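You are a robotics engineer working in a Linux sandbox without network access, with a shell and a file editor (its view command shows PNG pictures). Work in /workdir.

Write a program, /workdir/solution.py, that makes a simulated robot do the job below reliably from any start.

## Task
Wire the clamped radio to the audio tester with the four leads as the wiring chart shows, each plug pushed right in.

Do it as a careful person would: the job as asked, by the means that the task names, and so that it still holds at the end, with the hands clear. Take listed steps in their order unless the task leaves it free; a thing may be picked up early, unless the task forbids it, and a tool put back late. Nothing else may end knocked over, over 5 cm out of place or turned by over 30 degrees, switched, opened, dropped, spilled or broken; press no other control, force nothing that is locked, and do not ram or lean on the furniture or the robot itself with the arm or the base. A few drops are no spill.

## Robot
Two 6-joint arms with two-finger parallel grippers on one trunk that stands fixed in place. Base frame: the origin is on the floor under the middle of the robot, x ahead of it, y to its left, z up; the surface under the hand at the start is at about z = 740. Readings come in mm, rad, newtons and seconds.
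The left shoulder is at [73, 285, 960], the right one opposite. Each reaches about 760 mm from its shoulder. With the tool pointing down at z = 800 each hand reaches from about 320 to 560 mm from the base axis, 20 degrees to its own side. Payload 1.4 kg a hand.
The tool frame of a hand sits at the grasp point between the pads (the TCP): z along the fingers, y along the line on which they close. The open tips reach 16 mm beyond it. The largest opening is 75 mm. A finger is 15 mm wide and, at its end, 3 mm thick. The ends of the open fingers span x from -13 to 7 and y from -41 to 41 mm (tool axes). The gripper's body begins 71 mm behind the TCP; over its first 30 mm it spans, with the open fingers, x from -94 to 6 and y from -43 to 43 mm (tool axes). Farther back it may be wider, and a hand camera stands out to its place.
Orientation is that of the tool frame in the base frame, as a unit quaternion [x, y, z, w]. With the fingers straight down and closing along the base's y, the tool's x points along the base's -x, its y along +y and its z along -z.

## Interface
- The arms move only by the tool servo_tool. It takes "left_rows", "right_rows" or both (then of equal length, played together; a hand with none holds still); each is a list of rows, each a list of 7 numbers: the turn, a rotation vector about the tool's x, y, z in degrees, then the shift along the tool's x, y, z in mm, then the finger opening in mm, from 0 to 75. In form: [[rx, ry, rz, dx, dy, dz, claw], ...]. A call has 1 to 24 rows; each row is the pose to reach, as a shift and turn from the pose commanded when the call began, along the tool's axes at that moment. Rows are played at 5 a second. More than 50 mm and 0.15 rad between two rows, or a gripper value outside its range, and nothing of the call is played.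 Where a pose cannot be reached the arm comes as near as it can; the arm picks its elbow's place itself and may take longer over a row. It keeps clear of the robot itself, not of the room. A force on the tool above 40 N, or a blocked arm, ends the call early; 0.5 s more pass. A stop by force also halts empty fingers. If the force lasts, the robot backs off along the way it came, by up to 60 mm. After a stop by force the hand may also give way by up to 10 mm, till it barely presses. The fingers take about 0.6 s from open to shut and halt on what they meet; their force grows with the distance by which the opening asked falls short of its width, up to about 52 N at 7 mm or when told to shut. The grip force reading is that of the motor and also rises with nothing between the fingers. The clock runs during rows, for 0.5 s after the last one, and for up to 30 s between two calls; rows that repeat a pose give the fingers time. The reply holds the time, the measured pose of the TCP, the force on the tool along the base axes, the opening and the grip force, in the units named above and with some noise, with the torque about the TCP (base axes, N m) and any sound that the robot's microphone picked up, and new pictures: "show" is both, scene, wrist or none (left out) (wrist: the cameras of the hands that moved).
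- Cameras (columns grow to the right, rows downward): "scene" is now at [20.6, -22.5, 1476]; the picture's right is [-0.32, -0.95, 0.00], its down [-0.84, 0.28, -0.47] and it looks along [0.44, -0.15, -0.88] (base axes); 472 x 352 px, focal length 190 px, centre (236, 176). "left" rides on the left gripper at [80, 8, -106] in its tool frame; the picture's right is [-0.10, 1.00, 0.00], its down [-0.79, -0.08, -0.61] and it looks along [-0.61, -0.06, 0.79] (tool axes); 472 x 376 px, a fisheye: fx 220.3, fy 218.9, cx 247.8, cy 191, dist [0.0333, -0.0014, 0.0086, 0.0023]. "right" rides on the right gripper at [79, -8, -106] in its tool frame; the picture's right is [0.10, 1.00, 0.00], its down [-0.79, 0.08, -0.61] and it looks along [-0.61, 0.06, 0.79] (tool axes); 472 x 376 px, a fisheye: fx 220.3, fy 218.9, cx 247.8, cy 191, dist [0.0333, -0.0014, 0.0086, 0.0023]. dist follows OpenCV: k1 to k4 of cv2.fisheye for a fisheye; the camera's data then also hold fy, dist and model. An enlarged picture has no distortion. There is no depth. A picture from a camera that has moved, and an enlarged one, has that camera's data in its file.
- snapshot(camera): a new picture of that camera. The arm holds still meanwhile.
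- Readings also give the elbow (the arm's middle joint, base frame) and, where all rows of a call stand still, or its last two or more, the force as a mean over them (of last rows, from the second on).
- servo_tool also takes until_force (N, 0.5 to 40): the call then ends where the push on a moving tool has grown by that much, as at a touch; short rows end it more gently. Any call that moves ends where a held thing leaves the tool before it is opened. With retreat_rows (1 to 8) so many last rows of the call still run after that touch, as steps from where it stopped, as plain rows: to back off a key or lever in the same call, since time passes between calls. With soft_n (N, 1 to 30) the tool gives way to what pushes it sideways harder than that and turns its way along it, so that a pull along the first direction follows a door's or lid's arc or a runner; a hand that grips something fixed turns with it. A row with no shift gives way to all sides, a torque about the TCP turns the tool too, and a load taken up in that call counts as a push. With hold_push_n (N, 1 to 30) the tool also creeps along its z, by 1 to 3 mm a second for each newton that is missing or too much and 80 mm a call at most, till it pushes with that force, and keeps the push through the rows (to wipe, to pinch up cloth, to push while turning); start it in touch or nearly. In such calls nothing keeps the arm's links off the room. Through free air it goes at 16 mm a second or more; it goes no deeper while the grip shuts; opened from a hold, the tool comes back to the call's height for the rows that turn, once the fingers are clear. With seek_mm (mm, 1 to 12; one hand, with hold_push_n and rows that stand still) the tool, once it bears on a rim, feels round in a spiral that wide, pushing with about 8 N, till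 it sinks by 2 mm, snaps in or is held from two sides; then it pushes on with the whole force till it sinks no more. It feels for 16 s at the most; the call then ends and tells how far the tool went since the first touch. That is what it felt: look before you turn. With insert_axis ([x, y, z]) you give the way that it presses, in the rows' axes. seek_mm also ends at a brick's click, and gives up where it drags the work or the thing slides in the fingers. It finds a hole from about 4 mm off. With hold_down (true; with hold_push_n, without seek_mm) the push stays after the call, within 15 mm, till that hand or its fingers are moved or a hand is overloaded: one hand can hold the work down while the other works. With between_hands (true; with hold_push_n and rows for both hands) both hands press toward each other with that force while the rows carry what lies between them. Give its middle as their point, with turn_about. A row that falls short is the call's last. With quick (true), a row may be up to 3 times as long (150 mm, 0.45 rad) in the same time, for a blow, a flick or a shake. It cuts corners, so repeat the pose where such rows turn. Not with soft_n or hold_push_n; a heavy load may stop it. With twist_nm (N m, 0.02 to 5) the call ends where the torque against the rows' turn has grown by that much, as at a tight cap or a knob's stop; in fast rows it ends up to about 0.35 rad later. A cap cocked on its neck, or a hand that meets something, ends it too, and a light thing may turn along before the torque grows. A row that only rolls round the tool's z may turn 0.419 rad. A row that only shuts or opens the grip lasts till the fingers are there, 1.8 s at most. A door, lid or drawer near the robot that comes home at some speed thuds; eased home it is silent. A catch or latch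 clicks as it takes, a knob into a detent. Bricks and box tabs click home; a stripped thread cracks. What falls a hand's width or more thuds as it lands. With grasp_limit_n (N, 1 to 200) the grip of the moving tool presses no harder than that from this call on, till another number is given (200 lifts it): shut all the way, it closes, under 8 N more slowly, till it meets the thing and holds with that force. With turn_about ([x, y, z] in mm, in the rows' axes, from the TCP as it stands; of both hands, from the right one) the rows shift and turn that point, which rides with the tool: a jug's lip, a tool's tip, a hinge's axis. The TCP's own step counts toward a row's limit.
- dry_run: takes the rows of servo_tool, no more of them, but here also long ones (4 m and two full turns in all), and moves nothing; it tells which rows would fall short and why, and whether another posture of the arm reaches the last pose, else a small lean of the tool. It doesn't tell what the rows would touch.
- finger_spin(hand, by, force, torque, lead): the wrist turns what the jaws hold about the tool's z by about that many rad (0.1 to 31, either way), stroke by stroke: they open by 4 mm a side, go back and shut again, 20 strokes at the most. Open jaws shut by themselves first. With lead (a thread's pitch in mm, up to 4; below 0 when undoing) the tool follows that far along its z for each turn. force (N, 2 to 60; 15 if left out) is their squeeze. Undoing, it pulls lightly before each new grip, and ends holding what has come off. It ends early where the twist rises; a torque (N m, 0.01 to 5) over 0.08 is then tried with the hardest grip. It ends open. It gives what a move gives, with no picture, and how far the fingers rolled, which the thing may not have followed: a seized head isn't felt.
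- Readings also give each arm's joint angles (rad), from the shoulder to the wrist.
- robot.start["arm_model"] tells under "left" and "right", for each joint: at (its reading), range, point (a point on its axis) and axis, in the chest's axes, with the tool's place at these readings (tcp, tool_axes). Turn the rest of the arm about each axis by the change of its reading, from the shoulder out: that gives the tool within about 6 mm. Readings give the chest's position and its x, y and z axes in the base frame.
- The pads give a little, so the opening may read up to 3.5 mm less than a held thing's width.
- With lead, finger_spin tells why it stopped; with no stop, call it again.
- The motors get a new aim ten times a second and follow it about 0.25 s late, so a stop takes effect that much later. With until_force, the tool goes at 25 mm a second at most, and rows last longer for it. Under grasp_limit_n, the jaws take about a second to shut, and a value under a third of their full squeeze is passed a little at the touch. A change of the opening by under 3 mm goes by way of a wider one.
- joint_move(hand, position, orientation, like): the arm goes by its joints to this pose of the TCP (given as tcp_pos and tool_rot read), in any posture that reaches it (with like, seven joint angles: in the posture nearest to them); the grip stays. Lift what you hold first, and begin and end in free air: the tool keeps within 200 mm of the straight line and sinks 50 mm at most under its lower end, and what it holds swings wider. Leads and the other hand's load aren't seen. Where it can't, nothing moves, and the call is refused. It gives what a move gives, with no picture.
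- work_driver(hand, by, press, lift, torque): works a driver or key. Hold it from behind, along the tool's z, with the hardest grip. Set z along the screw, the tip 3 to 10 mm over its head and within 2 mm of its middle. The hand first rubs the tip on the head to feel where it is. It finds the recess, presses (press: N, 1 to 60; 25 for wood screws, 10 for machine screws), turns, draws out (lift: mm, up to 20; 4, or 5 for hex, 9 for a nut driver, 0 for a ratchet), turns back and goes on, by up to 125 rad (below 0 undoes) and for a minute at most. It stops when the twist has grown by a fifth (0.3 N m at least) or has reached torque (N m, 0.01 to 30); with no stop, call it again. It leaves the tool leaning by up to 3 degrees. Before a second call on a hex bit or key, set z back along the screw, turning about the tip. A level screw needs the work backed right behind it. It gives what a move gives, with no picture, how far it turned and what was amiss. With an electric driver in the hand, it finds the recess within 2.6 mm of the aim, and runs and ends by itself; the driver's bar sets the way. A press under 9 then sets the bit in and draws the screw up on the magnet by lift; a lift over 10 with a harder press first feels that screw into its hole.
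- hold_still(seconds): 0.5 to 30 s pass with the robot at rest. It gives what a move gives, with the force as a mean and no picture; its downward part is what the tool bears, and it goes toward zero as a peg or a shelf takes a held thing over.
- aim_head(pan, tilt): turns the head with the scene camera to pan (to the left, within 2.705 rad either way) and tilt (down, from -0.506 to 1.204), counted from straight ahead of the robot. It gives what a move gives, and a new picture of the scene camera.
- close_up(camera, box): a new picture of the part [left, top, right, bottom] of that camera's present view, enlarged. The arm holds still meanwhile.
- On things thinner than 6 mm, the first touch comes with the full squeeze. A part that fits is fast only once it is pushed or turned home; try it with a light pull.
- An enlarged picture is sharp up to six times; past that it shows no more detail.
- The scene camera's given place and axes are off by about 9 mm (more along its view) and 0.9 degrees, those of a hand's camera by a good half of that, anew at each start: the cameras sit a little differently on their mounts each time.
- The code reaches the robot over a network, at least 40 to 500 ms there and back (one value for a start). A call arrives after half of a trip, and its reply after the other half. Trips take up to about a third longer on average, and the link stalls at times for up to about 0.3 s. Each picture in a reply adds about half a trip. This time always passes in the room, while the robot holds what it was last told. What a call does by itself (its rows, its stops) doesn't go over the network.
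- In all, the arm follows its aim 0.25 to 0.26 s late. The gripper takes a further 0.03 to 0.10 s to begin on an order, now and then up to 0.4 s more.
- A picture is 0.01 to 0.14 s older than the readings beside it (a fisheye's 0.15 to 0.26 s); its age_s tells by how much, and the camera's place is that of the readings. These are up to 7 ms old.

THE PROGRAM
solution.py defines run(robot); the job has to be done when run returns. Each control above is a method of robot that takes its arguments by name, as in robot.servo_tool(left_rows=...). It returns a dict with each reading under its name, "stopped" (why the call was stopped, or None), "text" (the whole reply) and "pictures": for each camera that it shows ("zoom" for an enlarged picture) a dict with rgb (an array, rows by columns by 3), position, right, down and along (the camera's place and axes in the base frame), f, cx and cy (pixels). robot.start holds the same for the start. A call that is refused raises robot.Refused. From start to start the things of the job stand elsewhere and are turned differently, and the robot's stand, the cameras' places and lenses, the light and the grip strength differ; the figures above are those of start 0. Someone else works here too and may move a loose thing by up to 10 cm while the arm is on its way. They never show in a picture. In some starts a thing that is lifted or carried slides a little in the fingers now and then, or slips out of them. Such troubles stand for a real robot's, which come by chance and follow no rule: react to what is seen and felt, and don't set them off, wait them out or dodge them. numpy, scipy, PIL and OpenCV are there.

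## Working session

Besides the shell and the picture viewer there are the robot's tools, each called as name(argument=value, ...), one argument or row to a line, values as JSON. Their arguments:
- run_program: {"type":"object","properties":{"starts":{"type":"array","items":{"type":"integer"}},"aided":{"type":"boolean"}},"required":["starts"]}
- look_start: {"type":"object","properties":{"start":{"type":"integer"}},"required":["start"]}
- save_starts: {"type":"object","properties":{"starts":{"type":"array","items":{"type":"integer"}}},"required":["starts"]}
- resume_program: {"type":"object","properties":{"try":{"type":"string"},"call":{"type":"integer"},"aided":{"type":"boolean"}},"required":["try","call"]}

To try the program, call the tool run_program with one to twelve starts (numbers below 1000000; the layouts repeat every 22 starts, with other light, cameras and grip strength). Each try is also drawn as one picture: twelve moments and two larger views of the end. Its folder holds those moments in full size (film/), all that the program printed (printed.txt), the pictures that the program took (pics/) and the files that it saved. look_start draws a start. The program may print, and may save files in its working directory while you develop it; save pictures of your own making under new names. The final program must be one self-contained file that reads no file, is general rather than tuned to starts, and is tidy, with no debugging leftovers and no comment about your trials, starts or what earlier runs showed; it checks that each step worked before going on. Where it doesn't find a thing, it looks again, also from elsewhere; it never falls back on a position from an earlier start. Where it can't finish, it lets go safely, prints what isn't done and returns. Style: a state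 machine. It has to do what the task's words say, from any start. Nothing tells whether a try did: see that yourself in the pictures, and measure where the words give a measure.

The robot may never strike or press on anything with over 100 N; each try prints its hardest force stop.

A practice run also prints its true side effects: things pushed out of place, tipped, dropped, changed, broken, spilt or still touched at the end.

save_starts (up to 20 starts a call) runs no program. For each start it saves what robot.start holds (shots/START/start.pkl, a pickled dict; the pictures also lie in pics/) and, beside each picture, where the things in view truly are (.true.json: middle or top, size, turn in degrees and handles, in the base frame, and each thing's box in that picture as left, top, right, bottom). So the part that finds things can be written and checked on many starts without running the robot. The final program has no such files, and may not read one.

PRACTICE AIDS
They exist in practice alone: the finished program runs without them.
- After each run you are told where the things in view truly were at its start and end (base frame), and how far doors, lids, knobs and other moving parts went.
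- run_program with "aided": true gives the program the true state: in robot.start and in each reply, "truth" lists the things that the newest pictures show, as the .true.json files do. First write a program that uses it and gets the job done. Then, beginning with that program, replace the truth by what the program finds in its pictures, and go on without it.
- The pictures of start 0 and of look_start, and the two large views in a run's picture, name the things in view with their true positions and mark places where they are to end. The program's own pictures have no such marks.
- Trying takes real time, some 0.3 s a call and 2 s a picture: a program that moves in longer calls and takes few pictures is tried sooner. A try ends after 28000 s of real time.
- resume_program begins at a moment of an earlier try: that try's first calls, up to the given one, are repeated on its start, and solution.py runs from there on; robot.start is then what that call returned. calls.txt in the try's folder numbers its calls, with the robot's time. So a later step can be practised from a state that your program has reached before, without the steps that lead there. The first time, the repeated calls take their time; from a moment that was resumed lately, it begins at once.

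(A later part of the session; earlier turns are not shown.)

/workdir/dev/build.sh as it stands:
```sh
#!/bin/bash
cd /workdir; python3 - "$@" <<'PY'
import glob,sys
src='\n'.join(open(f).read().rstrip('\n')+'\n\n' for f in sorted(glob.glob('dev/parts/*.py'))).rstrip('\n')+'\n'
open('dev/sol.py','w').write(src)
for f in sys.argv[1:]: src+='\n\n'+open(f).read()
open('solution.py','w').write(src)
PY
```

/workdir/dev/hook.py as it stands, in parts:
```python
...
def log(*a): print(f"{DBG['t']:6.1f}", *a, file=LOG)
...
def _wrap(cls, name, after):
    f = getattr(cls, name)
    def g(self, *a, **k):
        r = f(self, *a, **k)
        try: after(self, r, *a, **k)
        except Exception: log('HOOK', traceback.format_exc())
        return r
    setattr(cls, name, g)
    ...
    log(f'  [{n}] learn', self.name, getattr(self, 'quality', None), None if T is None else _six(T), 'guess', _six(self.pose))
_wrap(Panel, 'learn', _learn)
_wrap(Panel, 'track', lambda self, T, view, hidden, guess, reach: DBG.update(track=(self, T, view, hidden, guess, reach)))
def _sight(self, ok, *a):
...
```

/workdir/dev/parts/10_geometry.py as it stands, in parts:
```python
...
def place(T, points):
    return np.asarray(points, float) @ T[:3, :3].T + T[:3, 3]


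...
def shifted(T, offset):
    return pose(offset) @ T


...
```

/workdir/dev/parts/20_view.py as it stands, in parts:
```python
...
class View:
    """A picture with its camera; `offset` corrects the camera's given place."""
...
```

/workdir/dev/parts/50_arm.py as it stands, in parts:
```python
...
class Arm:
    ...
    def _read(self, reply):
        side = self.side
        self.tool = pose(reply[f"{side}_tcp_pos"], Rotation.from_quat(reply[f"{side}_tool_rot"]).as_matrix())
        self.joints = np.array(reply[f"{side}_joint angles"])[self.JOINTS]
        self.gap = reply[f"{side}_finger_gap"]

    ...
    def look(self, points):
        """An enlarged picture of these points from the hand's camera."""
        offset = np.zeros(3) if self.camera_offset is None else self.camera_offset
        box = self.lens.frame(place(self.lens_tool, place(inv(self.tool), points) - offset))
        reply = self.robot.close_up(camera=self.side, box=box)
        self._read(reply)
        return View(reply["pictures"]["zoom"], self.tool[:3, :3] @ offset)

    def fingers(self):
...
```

```bash
cd /workdir && cat dev/parts/40_plug.py dev/parts/45_panel.py dev/sv.py dev/draw.py; ls runs; cat runs/016_start1/log.txt
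```

```text
# ---------------------------------------------------------------- fingers and plugs, seen from a hand

def finger_bodies(tool, gap):
    """Both fingers as convex pieces."""
    return [place(tool, (piece + [0, gap / 2, 0]) * [1, side, 1])
            for side in (1, -1) for piece in (FINGER[:8], FINGER[4:])]


def camera_offset(view, tool, gap):
    """How far the hand's camera truly lies from its given place (tool axes), judged by the fingertips, or None."""
    maps = colour_maps(view.image, mat_colour(view.rgb))
    dark = (view.image.max(2) < 0.75 * mat_colour(view.rgb)[1]) & (maps["mat"] < 0.5)
    labels = cv2.connectedComponents(cv2.morphologyEx(dark.astype(np.uint8), cv2.MORPH_OPEN, disc(2)))[1]
    rows, sums = [], []
    for side in (1, -1):
        tip = (FINGER_TIP + [0, gap / 2, 0]) * [1, side, 1]
        end, root = view.project(place(tool, [tip, tip + [0, 2 * side, -18]]))
        near = np.zeros(labels.shape, np.uint8)
        cv2.circle(near, tuple(int(v) for v in root), int(1.2 * norm(end - root)), 1, -1)
        finger = np.argwhere(labels == np.bincount(labels[(near > 0) & (labels > 0)], minlength=1).argmax())[:, ::-1]
        finger = finger[norm(finger - end, axis=1) < 1.5 * norm(end - root)]
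        if len(finger) < 100:
            return None
        forward = finger @ unit(end - root)
        ray = view.ray(finger[forward > forward.max() - 3].mean(0)) @ tool[:3, :3]
        rows.append(np.eye(3) - np.outer(ray, ray))
        sums.append(rows[-1] @ (tip - place(inv(tool), view.origin)))
    offset = np.linalg.lstsq(np.vstack(rows), np.concatenate(sums), rcond=None)[0]
    return offset if norm(offset) < 16 and norm(np.vstack(rows) @ offset - np.concatenate(sums)) < 1.5 else None


def plug_outline(T, eye):
    """Points on the body's outline as seen from `eye`, and the outward directions there, in the plug's frame."""
    eye = place(inv(T), eye)
    plane = np.linalg.svd(eye[None])[2][1:].T * norm(eye)
    core = corners(*zip(PLUG_ROUNDING - PLUG_HALF, PLUG_HALF - PLUG_ROUNDING))
    hull = core[cv2.convexHull((unit(core - eye) @ plane).astype(np.float32), returnPoints=False)[:, 0]]
    points, outward = [], []
    for a, b in zip(hull, np.roll(hull, -1, 0)):
        normal = unit(np.cross(b - a, a - eye))
        normal *= np.sign(normal @ a)
        count = int(norm((unit(b - eye) - unit(a - eye)) @ plane)) + 1
        points.extend(np.linspace(a, b, count) + normal * PLUG_ROUNDING)
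        outward.extend([normal] * count)
    points, outward = np.array(points), np.array(outward)
    cable = unit(np.linspace([-18, 0, 0], [-45, 0, -4], 12) - eye) @ plane
    free = norm((unit(points - eye) @ plane)[:, None] - cable, axis=2).min(1) > 3.4
    return points[free], outward[free]


class PlugFinder:
    """Finds a plug of one colour in a picture by the colour and the outline of its body."""

    def __init__(self, view, colour):
        self.view = view
        self.fill = colour_maps(view.image, mat_colour(view.rgb))[colour].astype(np.float32)
        r, g, b = np.moveaxis(np.log(view.image + 8), -1, 0)
        grey = np.minimum(r + b - 2 * g, 0)
        self.inner = {"red": r - g, "yellow": (r + g) / 2 - b, "white": grey + np.minimum(r, b),
                      "black": grey - np.maximum(r, g)}[colour]

    def scores(self, T, shifts, margin):
        """How well the plug fits at the pose T moved by each of these shifts, from 0 to 1."""
        points, outward = (part[::2] for part in plug_outline(T, self.view.origin))
        inside, outside, middle = (self.view.project(place(T, ring) + (shifts @ T[:3, :3].T)[:, None])
                                   for ring in (points - margin * outward, points + margin * outward, points[::2] / 2))
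        edge = ramp(pick(self.inner, inside) - pick(self.inner, outside), 0.03, 0.3) * pick(self.fill, inside)
        return (0.7 * edge.mean(1) + 0.3 * pick(self.fill, middle).mean(1)) * self.view.sees(place(T, shifts), 10)

    def search(self, guess, shifts, turns):
        """The best fitting pose among these shifts and turns of a guess."""
        found = []
        for vector in turns:
            T = guess @ pose(rotation=turn(vector))
            local = shifts @ turn(vector)
            scores = self.scores(T, local, 1.5) - 0.001 * norm(shifts, axis=1) - 0.05 * norm(vector)
            found.append((scores.max(), T @ pose(local[scores.argmax()])))
        return max(found, key=lambda item: item[0])[1]

    def fit(self, T, prior, spread):
        """The pose refined on the outline, and the share of the outline that was found there."""
        for reach in (2.5, 1.8, 1.2, 0.8):
            points, outward = plug_outline(T, self.view.origin)
            misfit, _ = outline_misfit(self.view, T, points, outward, reach, inner=self.inner)
            T = settle(T, [(misfit, 0.2 + 0.25 * reach)], prior, spread)
        return T, (np.abs(misfit(T)) < 0.5).sum() / len(points)

    def has_cable(self, T):
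        """Whether the cable leaves the end that the pose takes for the rear."""
        rear, front = (pick(self.fill, self.view.project(place(T, corners(way * np.arange(22, 32, 2), range(-4, 5), [0])))
                            .reshape(5, 9, 2)).max(1).mean() for way in (-1, 1))
        return rear > 0.5 or rear > front

    def on_bench(self, guess, radius):
        """A lying plug within `radius` of a guess: its pose, or None."""
        steps = np.arange(-radius, radius + 1, 2.0)
        T = self.search(guess, corners(steps, steps, [0]), corners([0], [0], np.radians(np.arange(-24, 25, 8))))
        T, share = self.fit(T, T, [10, 10, 8, 0.06, 0.08, 0.2])
        self.quality = share, self.scores(T, np.zeros((1, 3)), 1.2)[0]
        return T if share > 0.55 and self.quality[1] > 0.55 else None

    def in_hand(self, guess):
        """A plug between the fingers, which fix all but its place and pitch: its pose, or None."""
        T = self.search(guess, corners(np.arange(-10, 11.0), [0], np.arange(-6, 7.0)),
                        corners([0], np.radians(np.arange(-12, 13, 6)), [0]))
        T, share = self.fit(T, guess, [5, 0.7, 5, 0.015, 0.1, 0.015])
        self.quality = share, self.scores(T, np.zeros((1, 3)), 1.2)[0]
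        return T if share > 0.4 else None
# ---------------------------------------------------------------- panels, seen from a hand

class Panel:
    """The front of a unit. Its labels and holes are learnt from one picture and tracked in later ones."""
    CELL = 0.4
    HALF_WIDTH, LOW, HIGH = 86.0, -8.0, 20.0
    SPREAD = np.array([30, 30, 30, 0.06, 0.06, 0.06])

    def __init__(self, name, T):
        self.name, self.pose = name, T
        self.marks = None
        self.patches = []
        half, foot, top = FACE[name]
        ys, zs = np.linspace(4 - half, half - 4, 40), np.linspace(foot + 4, top - 4, 10)
        edges = ((corners([0], ys, [top]), [0, 0, 1]), (corners([0], ys, [foot]), [0, 0, -1]),
                 (corners([0], [half], zs), [0, 1, 0]), (corners([0], [-half], zs), [0, -1, 0]))
        self.rim = np.vstack([points for points, _ in edges])
        self.outward = np.vstack([np.tile(way, (len(points), 1)) for points, way in edges]).astype(float)

    def _ink(self, view, T, margin=0.0):
        grid = face_grid(T, self.CELL, self.HALF_WIDTH + margin, self.LOW - margin, self.HIGH + margin)
        return ink(view.colours(grid), int(11 / self.CELL)), grid

    def _point(self, row, column):
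        return [0.0, self.HALF_WIDTH - column * self.CELL, self.HIGH - row * self.CELL]

    def learn(self, view, hidden):
        """Fits the pose to the four holes and the rim and keeps the face's marks; gives the pose as seen, or None."""
        pixels = find_holes(view, self.pose)
        if pixels is None:
            return None
        holes = point_misfit(view, SOCKETS, pixels)
        T = settle(self.pose, [(holes, 20)], self.pose, [200, 200, 200, 0.002, 0.002, 0.002])
        T = settle(T, [(holes, 0.2)], self.pose, self.SPREAD)
        for reach in (4, 2, 1):
            rim, _ = outline_misfit(view, T, self.rim, self.outward, reach, hidden)
            T = settle(T, [(holes, 0.1), (rim, 0.3 + 0.2 * reach)], self.pose, self.SPREAD)
        self.marks, grid = self._ink(view, T)
        self.quality = np.abs(holes(T)).max(), (np.abs(rim(T)) < 0.6).mean()
        if self.quality[0] > 0.8 or pick(hidden, view.project(grid)).any() or not view.sees(grid).all():
            return None
        size = int(11 / self.CELL)
        spots = [(y, LABEL_Z) for y in np.arange(-80, 81, 2.5)] + [(y, 0) for y in SOCKETS[:, 1]]
        boxes = [(max(0, round((self.HIGH - z) / self.CELL) - size // 2), round((self.HALF_WIDTH - y) / self.CELL) - size // 2)
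                 for y, z in spots]
        self.patches = [(row, column, size) for row, column in boxes
                        if (self.marks[row:row + size, column:column + size] > 0.25).mean() > 0.1]
        return T

    def _likeness(self, view, T, hidden, reach):
        """For each patch, how well it matches at each shift up to `reach`; nothing where it is hidden."""
        cells = round(reach / self.CELL)
        marks, grid = self._ink(view, T, cells * self.CELL)
        blind = ((pick(hidden, view.project(grid)) > 0) | ~view.sees(grid)).astype(np.float32)
        maps = []
        for row, column, size in self.patches:
            window = np.s_[row:row + size + 2 * cells, column:column + size + 2 * cells]
            match = cv2.matchTemplate(marks[window], self.marks[row:row + size, column:column + size], cv2.TM_CCOEFF_NORMED)
            maps.append(match * (cv2.matchTemplate(blind[window], np.ones((size, size), np.float32), cv2.TM_CCORR) < 0.5))
        return np.array(maps), cells

    def track(self, view, hidden, guess, reach):
        """The pose as seen in this picture, looked for within `reach` of a guess, or None."""
        maps, cells = self._likeness(view, guess, hidden, reach)
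        votes = sum(cv2.dilate(np.maximum(match - 0.5, 0) ** 2, disc(5)) for match in maps)
        row, column = np.unravel_index(cv2.GaussianBlur(votes, (0, 0), 2).argmax(), votes.shape)
        T = guess @ pose([0, (cells - column) * self.CELL, (cells - row) * self.CELL])
        for reach in (6, 3, 1.6):
            maps, cells = self._likeness(view, T, hidden, reach)
            points, seen = [], []
            for (row, column, size), match in zip(self.patches, maps):
                down, right = np.unravel_index(match.argmax(), match.shape)
                around = match[max(down - 1, 0):down + 2, max(right - 1, 0):right + 2]
                if match.max() > 0.7 and around.shape == (3, 3) and around.all():
                    row, column = row + (size - 1) / 2, column + (size - 1) / 2
                    points.append(self._point(row, column))
                    seen.append(self._point(row + down - cells + peak(around[:, 1]), column + right - cells + peak(around[1])))
            if len(points) < 5:
                return None
            misfits = [(point_misfit(view, np.array(points), view.project(place(T, seen))), 0.15 * reach)]
            T = settle(T, misfits, guess, self.SPREAD)
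            rim, _ = outline_misfit(view, T, self.rim, self.outward, 0.6 * reach, hidden)
            T = settle(T, misfits + [(rim, 0.3 * reach)], guess, self.SPREAD)
        agree = np.array(points)[norm(misfits[0][0](T).reshape(-1, 2), axis=1) < 0.6]
        self.quality = len(agree), len(points), (np.abs(rim(T)) < 0.6).sum(), len(rim(T))
        return T if len(agree) >= max(5, 0.6 * len(points)) and np.ptp(agree[:, 1]) > 25 else None

    def labels(self):
        """The four labels' pictures, from left to right."""
        rows = np.s_[:round((self.HIGH - LABEL_Z + 5) / self.CELL)]
        middles = np.round((self.HALF_WIDTH - SOCKETS[:, 1]) / self.CELL).astype(int)
        return [self.marks[rows, middle - 51:middle + 52] for middle in middles]

    def bores(self):
        """The four holes' radii, from left to right."""
        row = round(self.HIGH / self.CELL)
        holes = [self.marks[row - 14:row + 15, middle - 14:middle + 15]
                 for middle in np.round((self.HALF_WIDTH - SOCKETS[:, 1]) / self.CELL).astype(int)]
        return np.array([np.sqrt((hole > 0.5 * hole.max()).sum() / np.pi) * self.CELL for hole in holes])


def peak(values):
    """Where the parabola through three values peaks, counted from the middle one."""
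    return float(np.clip(0.5 * (values[0] - values[2]) / min(values[0] - 2 * values[1] + values[2], -1e-6), -1, 1))
import sys; sys.path.insert(0,'/workdir/dev')
from base import *
import glob
def survey(s):
    return pickle.load(open(glob.glob(f'/workdir/runs/00[78]_start{s}/out.pkl')[0],'rb'))
def sheet(ims,n,name,bgr=False):
    h=max(i.shape[0] for i in ims); w=max(i.shape[1] for i in ims)
    rows=(len(ims)+n-1)//n
    out=np.zeros((rows*h,n*w,3),np.uint8)
    for k,i in enumerate(ims):
        if i.ndim==2: i=np.dstack([i]*3)
        out[k//n*h:k//n*h+i.shape[0],k%n*w:k%n*w+i.shape[1]]=i
    cv2.imwrite('/workdir/tmp/'+name+'.png',out if bgr else out[:,:,::-1])
def last(name='out.pkl',run=None):
    d=run or sorted(glob.glob('/workdir/runs/*'))[-1]
    return pickle.load(open(d+'/'+name,'rb'))
import sys; sys.path.insert(0,'/workdir/dev')
from sol import *
import sol
np.set_printoptions(precision=2, suppress=True, linewidth=200)
def dots(im,px,col,k=1,r=1):
    for u in np.asarray(px).reshape(-1,2):
        if np.abs(u).max()<5000: cv2.circle(im,tuple(int(x) for x in np.round(((u+.5)*k-.5)*16)),int(r*16),col,-1,cv2.LINE_AA,4)
def big(v,k=1): return cv2.resize(v.rgb,None,fx=k,fy=k,interpolation=cv2.INTER_CUBIC)
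def draw_plug(im,v,T,colour,k=1,col=(255,0,255)):
    p,_=plug_outline(T,v.origin); dots(im,v.project(place(T,p[::2])),col,k,.9)
    dots(im,v.project(place(T,[[15+PIN_LENGTH[colour],0,0]])),(0,255,255),k,2)
def draw_panel(im,v,P,T,k=1):
    dots(im,v.project(place(T,P.rim)),(255,0,255),k,.9); dots(im,v.project(place(T,SOCKETS)),(255,128,0),k,1.6)
def draw_mask(im,m,k=1):
    cs,_=cv2.findContours(cv2.resize(m,None,fx=k,fy=k,interpolation=cv2.INTER_NEAREST),cv2.RETR_LIST,cv2.CHAIN_APPROX_NONE); cv2.drawContours(im,cs,-1,(0,160,255),1)
def six(T): return np.r_[T[:3,3],np.degrees(turn_of(T[:3,:3]))]
def tool_of(r,side): return pose(r[side+'_tcp_pos'],Rotation.from_quat(r[side+'_tool_rot']).as_matrix())
002_start1
004_start12
005_start20
006_start12
007_start0
007_start1
007_start10
007_start2
007_start3
007_start4
007_start5
007_start6
007_start7
007_start8
007_start9
008_start11
008_start12
008_start13
008_start14
008_start15
008_start16
008_start17
008_start18
008_start19
008_start20
008_start21
009_start12
010_start12
011_start1
011_start8
011_start9
012_start12
013_start12
014_start12
015_start12
016_start1
   0.0 SURVEY
  15.3 LEARN
  24.6 !! learn KeyError 'right_tcp_pos'
  24.6 Traceback (most recent call last):
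  File "solution.py", line 1569, in run
    try: W.run()
         ~~~~~^^
  File "solution.py", line 1121, in run
    state = getattr(self, state.name.lower())()
  File "solution.py", line 1550, in g
    try: return f(self)
                ~^^^^^^
  File "solution.py", line 1243, in learn
    self.calibrate(arm)
    ~~~~~~~~~~~~~~^^^^^
  File "solution.py", line 1235, in calibrate
    view = arm.look(place(arm.tool, corners([7], [-45, 45], [-15, 35])))
  File "solution.py", line 868, in look
    self._read(reply)
    ~~~~~~~~~~^^^^^^^
  File "solution.py", line 773, in _read
    self.tool = pose(reply[f"{side}_tcp_pos"], Rotation.from_quat(reply[f"{side}_tool_rot"]).as_matrix())
                     ~~~~~^^^^^^^^^^^^^^^^^^^
KeyError: 'right_tcp_pos'

  24.6 END seated 0 rounds 0 calls 12 pics 5 real 37 cpu 0
```

```bash
cd /workdir && python3 - <<'E'
p='dev/parts/50_arm.py'; s=open(p).read()
s=s.replace('''        reply = self.robot.close_up(camera=self.side, box=box)
        self._read(reply)
        return View(reply["pictures"]["zoom"], self.tool[:3, :3] @ offset)
''','''        picture = self.robot.close_up(camera=self.side, box=box)["pictures"]["zoom"]
        self.crept = picture["position"] - place(self.tool @ inv(self.lens_tool), self.lens.origin)
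        self.tool = shifted(self.tool, self.crept)
        return View(picture, self.tool[:3, :3] @ offset)
''')
open(p,'w').write(s)
p='dev/hook.py'; s=open(p).read()
s=s.replace("_wrap(Panel, 'learn', _learn)","_wrap(Panel, 'learn', _learn)\n_wrap(Arm, 'look', lambda self, *a: norm(self.crept) > 0.5 and log('  crept', self.crept))")
open(p,'w').write(s)
E
bash dev/build.sh dev/hook.py
```

```text
(no output)
```

run_program(
  starts=[1],
  aided=true,
)

```text
start 1: the program ran to its end; ended at 1517 s after 883 calls; force stops 0; side effects: none; picture: runs/017_start1/film.png
truly, at the start (base frame, mm): black lead middle [288.0, 316.0, 736.0]; black plug middle [457.0, 263.0, 747.0], turned -117.0 degrees; black plug middle [430.0, 210.0, 747.0], turned -117.0 degrees; red lead middle [314.0, -145.0, 743.0]; red plug middle [280.0, 108.0, 747.0], turned 8.0 degrees; red plug middle [348.0, -397.0, 747.0], turned -172.0 degrees; yellow lead middle [342.0, -91.0, 743.0]; yellow plug middle [327.0, 125.0, 747.0], turned 2.0 degrees; yellow plug middle [349.0, -307.0, 747.0], turned 176.0 degrees; white lead middle [405.0, -38.0, 743.0]; white plug middle [402.0, 134.0, 747.0], turned 1.0 degrees; white plug middle [407.0, -210.0, 747.0], turned -179.0 degrees
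truly, at the end (base frame, mm): black lead middle [252.0, -37.0, 748.0]; black plug middle [447.0, 61.0, 786.0], turned -90.0 degrees; black plug middle [351.0, -232.0, 747.0], turned -144.0 degrees; red lead middle [376.0, -69.0, 778.0]; red plug middle [436.0, 102.0, 786.0], turned -87.0 degrees; red plug middle [436.0, -189.0, 786.0], turned -91.0 degrees; yellow lead middle [337.0, -117.0, 761.0]; yellow plug middle [439.0, -23.0, 786.0], turned -91.0 degrees; yellow plug middle [439.0, -231.0, 786.0], turned -90.0 degrees; white lead middle [360.0, -79.0, 767.0]; white plug middle [438.0, 19.0, 786.0], turned -89.0 degrees; white plug middle [439.0, -147.0, 786.0], turned -89.0 degrees
LINE_UP: the panel was lost from view
PUSH: stopped in row 13 (right hand): the arm was blocked; the commanded pose is now the measured one
PUSH: stopped in row 14 (right hand): the arm was blocked; the commanded pose is now the measured one
CARRY: the panel is not recognised
LINE_UP: the panel was lost from view
GRASP: the plug was lost from view
GRASP: the plug was lost from view
LINE_UP: the panel was lost from view
GRASP: the plug was lost from view
GRASP: the plug was lost from view
CARRY: the panel is not recognised
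TUG: no cable is between the fingers
TUG: no cable is between the fingers
TUG: no cable is between the fingers
Not done: the black lead is not in the tester.
```

```bash
cd /workdir; wc -l runs/017_start1/log.txt; head -150 runs/017_start1/log.txt | cut -c1-230
```

```text
544 runs/017_start1/log.txt
   0.0 SURVEY
  15.2 LEARN
  24.4   [1] offset [6.  0.3 4.4]
  26.9   [2] learn radio (np.float64(0.080520627643072), np.float64(1.0)) [449.4  47.9 790.1   0.2  -3.2   0.8] guess [454.9  45.2 786.    0.    0.   -0.8]
  29.9   [3] learn tester (np.float64(0.06299226892889606), np.float64(1.0)) [ 452.2 -208.5  790.4   -0.7   -2.3    0.8] guess [ 451.4 -203.9  786.     0.     0.    -0.8]
  39.1 READ_CHART
  39.1 [4] JOB white left -> tester cost 1.3 lean 35 roll 14 at [ 401.8 -202.6] -90 true [407.0, -210.0, 747.0] -89.0 90
  57.0   [5] offset [-0.3  0.2  3. ]
  67.0   crept [-1.2  0.7 -0.2]
  67.0   [6] bench  q 0.95 0.98 at [ 406.6 -208.   749.6] -91 rel [  6.1   3.  -68.   -1.5   2.4  -1.2] true [407.0, -210.0, 747.0] -89.0 90
  69.2   crept [-1.3  0.5  0.1]
  69.2   [7] bench  q 0.95 0.94 at [ 408.2 -208.8  749.1] -91 rel [  2.8   5.2 -10.3  -0.2  -0.7  -0. ] true [407.0, -210.0, 747.0] -89.0 90
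  70.5   crept [-0.9  0.4  0.1]
  70.5   [8] bench  q 0.96 0.92 at [ 409.2 -207.2  749.5] -91 rel [-2.7  1.9 -1.5 -1.2  0.   0.1] true [407.0, -210.0, 747.0] -89.0 90
  71.8   crept [-1.1  0.7 -0.3]
  71.8   [9] bench  q 0.89 0.95 at [ 409.2 -207.6  749.1] -90 rel [-3.8 -2.6 -3.7 -1.   0.9  0.6] true [407.0, -210.0, 747.0] -89.0 90
  73.2   crept [-1.4  0.4 -0.3]
  73.2   [10] bench  q 0.96 0.94 at [ 409.  -207.3  748.8] -90 rel [-2.9 -1.9 -0.9 -1.   1.   0.5] true [407.0, -210.0, 747.0] -89.0 90
  74.5   crept [-1.   0.7 -0.4]
  74.5   [11] bench  q 0.94 0.89 at [ 408.5 -207.6  749.1] -90 rel [-2.7 -2.  -0.7 -0.9  1.1  0.1] true [407.0, -210.0, 747.0] -89.0 90
  82.9   [12] hand  q 0.79 0.77 at [ 387.7 -147.2  791.9] -1 rel [-2.1  0.2 -1.1 14.1  2.8  0. ] true [388.0, -149.0, 791.0] 0.0 92
  82.9   [13] sight NONE (np.float64(0.06299226892889606), np.float64(1.0))
  84.7   crept [-0.4 -0.4  0. ]
  84.7   [14] miss [-36.7   1.4   6.4] tilt [-0.2  1.9 -0.2] q [6, 6, 30, 30] F None true [387.0, -146.0, 792.0] 0.0 91
  86.8   crept [-0.6 -0.2 -0. ]
  86.8   [15] sight NONE (7, 7, np.int64(18), 18)
  86.8 !! line_up Interrupted the panel was lost from view
  86.8 RECOVER
  91.7   stopped stopped in row 7 (left hand): the force on the tool changed by as much as was asked; the commanded pose now li
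 108.5 [16] JOB yellow right -> tester cost 1.5 lean 30 roll 0 at [ 341.8 -300.1] -96 true [349.0, -307.0, 747.0] 266.0 90
 128.5   crept [ 0.8 -0.5  0.4]
 128.5   [17] bench  q 0.76 0.91 at [ 347.9 -303.6  746.3] -93 rel [  3.2   3.3 -64.3  -1.5   1.2   3. ] true [349.0, -307.0, 747.0] 266.0 90
 130.7   crept [-0.3 -0.4 -0.2]
 130.7   [18] bench  q 0.93 0.84 at [ 346.5 -302.3  747.8] -93 rel [ -0.3  -1.3 -11.5   1.1   1.4   0.1] true [349.0, -307.0, 747.0] 266.0 90
 132.1   crept [ 0.6 -0.4  0.4]
 132.1   [19] bench  q 0.87 0.69 at [ 347.1 -302.8  747.5] -93 rel [ 0.  -0.  -1.1  1.5  0.8  0.3] true [349.0, -307.0, 747.0] 266.0 90
 140.5   [20] hand  q 0.73 0.89 at [ 392.2 -230.5  786.6] -1 rel [ 2.9  0.2 -2.5  0.   0.9  0.3] true [393.0, -231.0, 786.0] -2.0 90
 140.5   [21] miss [-29.7  -0.8  -1.1] tilt [ 0.7  1.9 -1.7] q [13, 13, 46, 46] F None true [393.0, -231.0, 786.0] -2.0 90
 142.8   [22] miss [-19.3   0.4  -4.5] tilt [-0.2  1.  -0.1] q [15, 15, 39, 39] F None true [403.0, -231.0, 782.0] 0.0 91
 144.6   [23] miss [-4.4  1.2  0.7] tilt [ 0.2 -0.4  0.3] q [22, 22, 47, 47] F None true [418.0, -230.0, 787.0] 0.0 92
 146.7   [24] miss [-4.3 -0.8  0.9] tilt [-0.  -0.3  0.2] q [22, 22, 47, 47] F None true [418.0, -232.0, 788.0] 0.0 92
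 146.7 ENTER
 149.3   [25] miss [ 3.5 -0.3  0.1] tilt [ 0.2  0.3 -0.1] q [24, 24, 47, 47] F None true [426.0, -231.0, 787.0] 0.0 91
 149.3 PUSH
 153.5   heard snap
 153.5   [26] miss [16.3  0.3 -1.7] tilt [ 0.2 -0.9  0. ] q [24, 24, 37, 37] F None true [439.0, -231.0, 785.0] 0.0 92
 153.5 RELEASE
 164.4 [27] JOB red right -> tester cost 2.1 lean 35 roll 0 at [ 338.8 -391.6] -78 true [347.0, -397.0, 747.0] -78.0 90
 181.3   crept [-0.1  0.2 -0.7]
 181.3   [28] bench  q 0.73 1.00 at [ 346.5 -402.3  744.6] -78 rel [ 10.2   1.8 -63.4  -2.2  -0.    0.3] true [347.0, -397.0, 747.0] -78.0 90
 183.5   crept [ 0.3 -0.4 -0.2]
 183.5   [29] bench  q 0.80 0.94 at [ 344.8 -398.2  748.5] -77 rel [ -3.5  -0.8 -13.5  -1.5   0.3   0.5] true [347.0, -397.0, 747.0] -78.0 90
 185.1   crept [ 0.4 -0.4  0.1]
 185.1   [30] bench  q 0.87 0.75 at [ 345.5 -397.3  748.9] -77 rel [-2.6  1.5 -0.2 -0.1 -0.2  0.6] true [347.0, -397.0, 747.0] -78.0 90
 186.5   crept [ 0.6 -0.1 -0.1]
 186.5   [31] bench  q 0.94 0.71 at [ 345.6 -396.4  748.9] -76 rel [-1.4  1.6  1.3  1.2  0.2  1. ] true [347.0, -397.0, 747.0] -78.0 90
 194.7   crept [-0.  -0.3 -0.6]
 194.7   [32] hand  q 0.77 0.81 at [ 392.5 -189.1  781.5] -1 rel [ 1.5  0.1  0.1 -0.2 -0.3 -0.1] true [391.0, -190.0, 780.0] -2.0 89
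 194.7   [33] miss [-33.4  -2.4  -6.4] tilt [-0.1  2.5 -2.1] q [10, 10, 19, 19] F None true [391.0, -190.0, 780.0] -2.0 89
 197.2   crept [ 0.1 -0.7  0.3]
 197.2   [34] miss [-15.9   1.    1. ] tilt [ 0.2 -0.1  0.3] q [17, 17, 29, 29] F None true [408.0, -189.0, 787.0] 0.0 92
 198.8   [35] miss [-2.8  1.   1.2] tilt [ 0.1 -0.3  0.2] q [20, 20, 29, 29] F None true [421.0, -188.0, 787.0] 0.0 92
 200.8   [36] miss [-4.1 -0.7  0.2] tilt [-0.2 -0.  -0.5] q [18, 18, 34, 34] F None true [419.0, -190.0, 786.0] 0.0 92
 200.8 ENTER
 203.5   [37] miss [4.4 0.7 0.8] tilt [-0.1 -0.2  0.3] q [20, 20, 35, 35] F None true [428.0, -189.0, 787.0] 0.0 92
 203.5 PUSH
 207.7   [38] miss [ 9.2  0.3 -1.1] tilt [-0.2  0.   0.1] q [21, 21, 27, 27] F None true [433.0, -189.0, 785.0] 0.0 91
 213.4   heard snap
 213.4   crept [-0.4  0.4 -0.1]
 213.4   [39] miss [13.2 -0.8 -0.9] tilt [ 0.3 -0.7 -0.4] q [21, 21, 39, 39] F None true [437.0, -189.0, 785.0] 0.0 92
 213.4 RELEASE
 226.4 [40] JOB white left -> radio cost 2.1 lean 35 roll 0 at [392.8 124.4] 54 true [393.0, 121.0, 747.0] 56.0 90
 245.6   [41] bench  q 0.88 0.92 at [387.1 119.1 746. ] 55 rel [ -5.7   5.6 -64.2   2.7   2.2   1.1] true [393.0, 121.0, 747.0] 56.0 90
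 247.8   crept [-0.5 -0.2 -0.2]
 247.8   [42] bench  q 1.00 0.82 at [389.1 118.4 743.8] 55 rel [  0.3  -3.4 -16.1   2.5   1.   -0.2] true [393.0, 121.0, 747.0] 56.0 90
 249.4   [43] bench  q 0.94 0.69 at [390.8 119.  743.9] 55 rel [ 1.9 -4.3  1.6  2.3  0.7  0.2] true [393.0, 121.0, 747.0] 56.0 90
 250.8   [44] bench  q 0.98 0.70 at [391.5 120.2 744.4] 55 rel [ 1.8 -0.6  1.2  2.4  0.9  0.2] true [393.0, 121.0, 747.0] 56.0 90
 257.9   crept [-0.6  0.1 -0.1]
 257.9   [45] hand  q 0.84 0.80 at [383.8  24.5 789.2] -1 rel [ 0.7 -0.3  2.3  0.1  3.9 -0.6] true [385.0, 24.0, 792.0] 1.0 92
 257.9   [46] miss [-38.7   4.9   8.4] tilt [-1.2  4.2  0. ] q [17, 17, 42, 42] F None true [385.0, 24.0, 792.0] 1.0 92
 260.6   crept [-0.8  0.2  0.1]
 260.6   [47] miss [-20.1  -1.6  -3.7] tilt [-0.2  1.  -0.5] q [11, 11, 28, 28] F None true [404.0, 18.0, 780.0] 0.0 95
 262.4   crept [-0.2  0.6 -0.2]
 262.4   [48] miss [-4.  -0.8  1. ] tilt [-0.3 -0.1  0.2] q [17, 17, 33, 33] F None true [421.0, 20.0, 785.0] 1.0 96
 262.4 ENTER
 264.9   crept [-0.7 -0.   0.2]
 264.9   [49] miss [ 4.9 -0.9 -1.4] tilt [ 0.3 -0.1 -0.4] q [19, 19, 32, 33] F None true [429.0, 19.0, 783.0] 0.0 96
 264.9 PUSH
 269.2   crept [-0.6 -0.1  0.6]
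 269.2   [50] miss [ 9.4 -0.6 -1.6] tilt [-0.2  0.3 -0.5] q [21, 21, 39, 41] F None true [433.0, 19.0, 784.0] 0.0 95
 273.6   crept [-0.5 -0.1  0.1]
 273.6   [51] miss [10.3 -0.6 -1.6] tilt [ 0.1  0.9 -0.4] q [21, 21, 48, 50] F None true [435.0, 19.0, 784.0] 0.0 95
 279.3   heard snap
 279.3   crept [-0.4  0.2  0.3]
 279.3   [52] miss [14.  -0.8 -1.2] tilt [-0.3 -0.1 -0.3] q [20, 20, 41, 42] F None true [438.0, 19.0, 784.0] 0.0 96
 279.3 RELEASE
 293.7 [53] JOB white right -> tester cost 1.3 lean 35 roll 0 at [ 352.3 -172.6] -36 true [358.0, -178.0, 747.0] -35.0 90
 311.9   [54] bench  q 0.77 0.98 at [ 353.3 -171.6  750.5] -35 rel [  0.4  -1.3 -57.   -1.8   2.9   1. ] true [358.0, -178.0, 747.0] -35.0 90
 313.9   [55] bench  q 0.93 0.94 at [ 353.7 -172.3  748.7] -35 rel [  1.3   1.  -17.1  -0.4   0.3   0.8] true [358.0, -178.0, 747.0] -35.0 90
 315.7   [56] bench  q 0.96 0.92 at [ 354.1 -172.9  748.8] -35 rel [-0.2 -1.6 -0.6 -0.2  0.5 -0.2] true [358.0, -178.0, 747.0] -35.0 90
 322.3   [57] hand  q 0.78 0.82 at [ 388.7 -145.7  785.9] -1 rel [-0.   0.1 -0.2 -0.3  0.9  0.3] true [392.0, -148.0, 783.0] -2.0 89
 322.3   [58] miss [-33.   -2.1  -2.8] tilt [-0.   2.7 -1.2] q [9, 9, 20, 20] F None true [392.0, -148.0, 783.0] -2.0 89
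 324.7   crept [ 0.3 -0.4  0.1]
 324.7   [59] miss [-20.8  -3.1  -4.7] tilt [-0.7  1.4 -0. ] q [8, 8, 17, 17] F None true [404.0, -151.0, 781.0] -1.0 90
 326.5   [60] miss [-8.1 -2.1 -3. ] tilt [-0.7  0.2 -0.2] q [8, 8, 30, 31] F None true [417.0, -149.0, 783.0] -1.0 91
 328.6   [61] miss [-5.7 -0.4 -1. ] tilt [-0.   0.2 -0.1] q [10, 10, 33, 33] F None true [419.0, -147.0, 784.0] -1.0 91
 330.6   [62] miss [-4.2  0.6  1.6] tilt [ 0.2 -0.1  0.1] q [10, 10, 30, 30] F None true [420.0, -146.0, 787.0] 0.0 92
 332.7   [63] miss [-2.4  1.6  2.4] tilt [ 0.4 -0.4  0.1] q [11, 11, 33, 33] F None true [422.0, -145.0, 788.0] 0.0 92
 334.7   crept [-0.   0.1  0.7]
 334.7   [64] miss [-3.4  0.9  0.9] tilt [ 0.4 -0.7  0.1] q [11, 11, 39, 39] F None true [421.0, -146.0, 786.0] 0.0 92
 334.7 ENTER
 337.1   [65] miss [ 2.8  0.1 -0.2] tilt [-0.3  0.3 -0.1] q [11, 11, 29, 29] F None true [428.0, -147.0, 786.0] -1.0 91
 337.1 PUSH
 341.4   [66] sight NONE (11, 11, np.int64(30), 32)
 346.6   [67] sight NONE (11, 11, np.int64(31), 31)
 350.4   stopped stopped in row 13 (right hand): the arm was blocked; the commanded pose is now the measured one
 350.4 !! push Interrupted stopped in row 13 (right hand): the arm was blocked; the commanded pose is now the measured one
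 350.4 RECOVER
 354.6   stopped stopped in row 6 (right hand): the force on the tool changed by as much as was asked; the commanded pose now l
 366.7 [68] JOB white right -> tester cost 2.4 lean 35 roll 0 at [ 374.8 -150.1] -12 true [380.0, -154.0, 748.0] -10.0 89
 387.3   [69] bench  q 0.69 0.91 at [ 374.4 -149.9  751.7] -10 rel [ -1.1  -1.9 -58.9  -3.5   2.2   2.3] true [380.0, -154.0, 748.0] -10.0 89
 389.3   crept [-0.2 -0.4 -0.9]
 389.3   [70] bench  q 0.89 0.96 at [ 375.3 -151.   749.4] -9 rel [  0.4   0.2 -17.8  -1.3   1.2   0.8] true [380.0, -154.0, 748.0] -10.0 89
 390.9   [71] bench  q 0.90 0.88 at [ 376.1 -151.2  749.7] -9 rel [ 1.1 -1.7  0.2 -0.7  1.  -0.2] true [380.0, -154.0, 748.0] -10.0 89
 396.8   [72] hand  q 0.83 0.84 at [ 390.1 -144.   789.7] -0 rel [ 1.9 -0.1  1.3 -0.4  4.2  0.6] true [393.0, -146.0, 787.0] -1.0 90
 396.8   [73] miss [-31.4  -0.3  -0.1] tilt [ 0.3  4.9 -0.7] q [9, 9, 20, 21] F None true [393.0, -147.0, 787.0] -1.0 90
 399.1   [74] miss [-14.6   1.2  -1.8] tilt [0.2 0.6 0.3] q [10, 10, 27, 27] F None true [410.0, -146.0, 783.0] 0.0 94
 400.7   [75] miss [-9.3 -0.6 -2.8] tilt [-0.1  0.7  0.1] q [10, 10, 30, 30] F None true [415.0, -147.0, 782.0] 0.0 95
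 402.6   [76] miss [-3.  -1.1  1.5] tilt [-0.2 -0.7 -0.3] q [9, 9, 34, 34] F None true [421.0, -148.0, 786.0] 0.0 96
 404.6   [77] miss [-4.4 -0.5  0.7] tilt [ 0.1 -0.   0.1] q [10, 10, 32, 32] F None true [420.0, -147.0, 786.0] 0.0 95
 404.6 ENTER
 407.0   [78] miss [ 3.5 -0.2 -1.1] tilt [0.  0.4 0. ] q [9, 9, 29, 29] F None true [428.0, -147.0, 784.0] 0.0 95
 407.0 PUSH
 411.2   [79] sight NONE (7, 7, np.int64(20), 20)
 416.1   [80] sight NONE (8, 8, np.int64(18), 18)
 420.0   stopped stopped in row 14 (right hand): the arm was blocked; the commanded pose is now the measured one
 420.0 !! push Interrupted stopped in row 14 (right hand): the arm was blocked; the commanded pose is now the measured one
 420.0 RECOVER
 424.1   stopped stopped in row 6 (right hand): the force on the tool changed by as much as was asked; the commanded pose now l
 436.7 [81] JOB yellow right -> radio cost 4.8 lean 35 roll 0 at [325.3 112.4] 96 true [326.0, 110.0, 747.0] 95.0 90
 459.1   [82] bench  q 0.76 1.00 at [327.3 118.3 749.5] 98 rel [  7.   -1.  -63.4  -3.2  -1.2   2.2] true [326.0, 110.0, 747.0] 95.0 90
 461.1   crept [-0.1 -0.7 -0.1]
 461.1   [83] bench  q 0.91 0.97 at [324.9 117.5 749.9] 97 rel [  1.2  -0.5 -13.8  -3.2  -1.7  -1.1] true [326.0, 110.0, 747.0] 95.0 90
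 462.6   crept [ 0.1 -0.7  0.2]
 462.6   [84] bench  q 0.92 0.82 at [324.3 116.9 750.2] 97 rel [-2.6  3.1 -1.3 -1.8 -0.7 -0.7] true [326.0, 110.0, 747.0] 95.0 90
 464.0   crept [-0.2 -0.5 -0.1]
 464.0   [85] bench  q 0.92 0.88 at [324.3 116.4 750.7] 97 rel [-1.3  0.6  2.5 -1.4 -0.7  0.4] true [326.0, 110.0, 747.0] 95.0 90
 465.3   crept [-0.  -0.4  0.3]
 465.3   [86] bench  q 0.88 0.89 at [324.5 116.1 751. ] 97 rel [-0.7 -0.1  2.7 -0.6 -1.   0.2] true [326.0, 110.0, 747.0] 95.0 90
 466.6   crept [-0.5 -0.6 -0. ]
```

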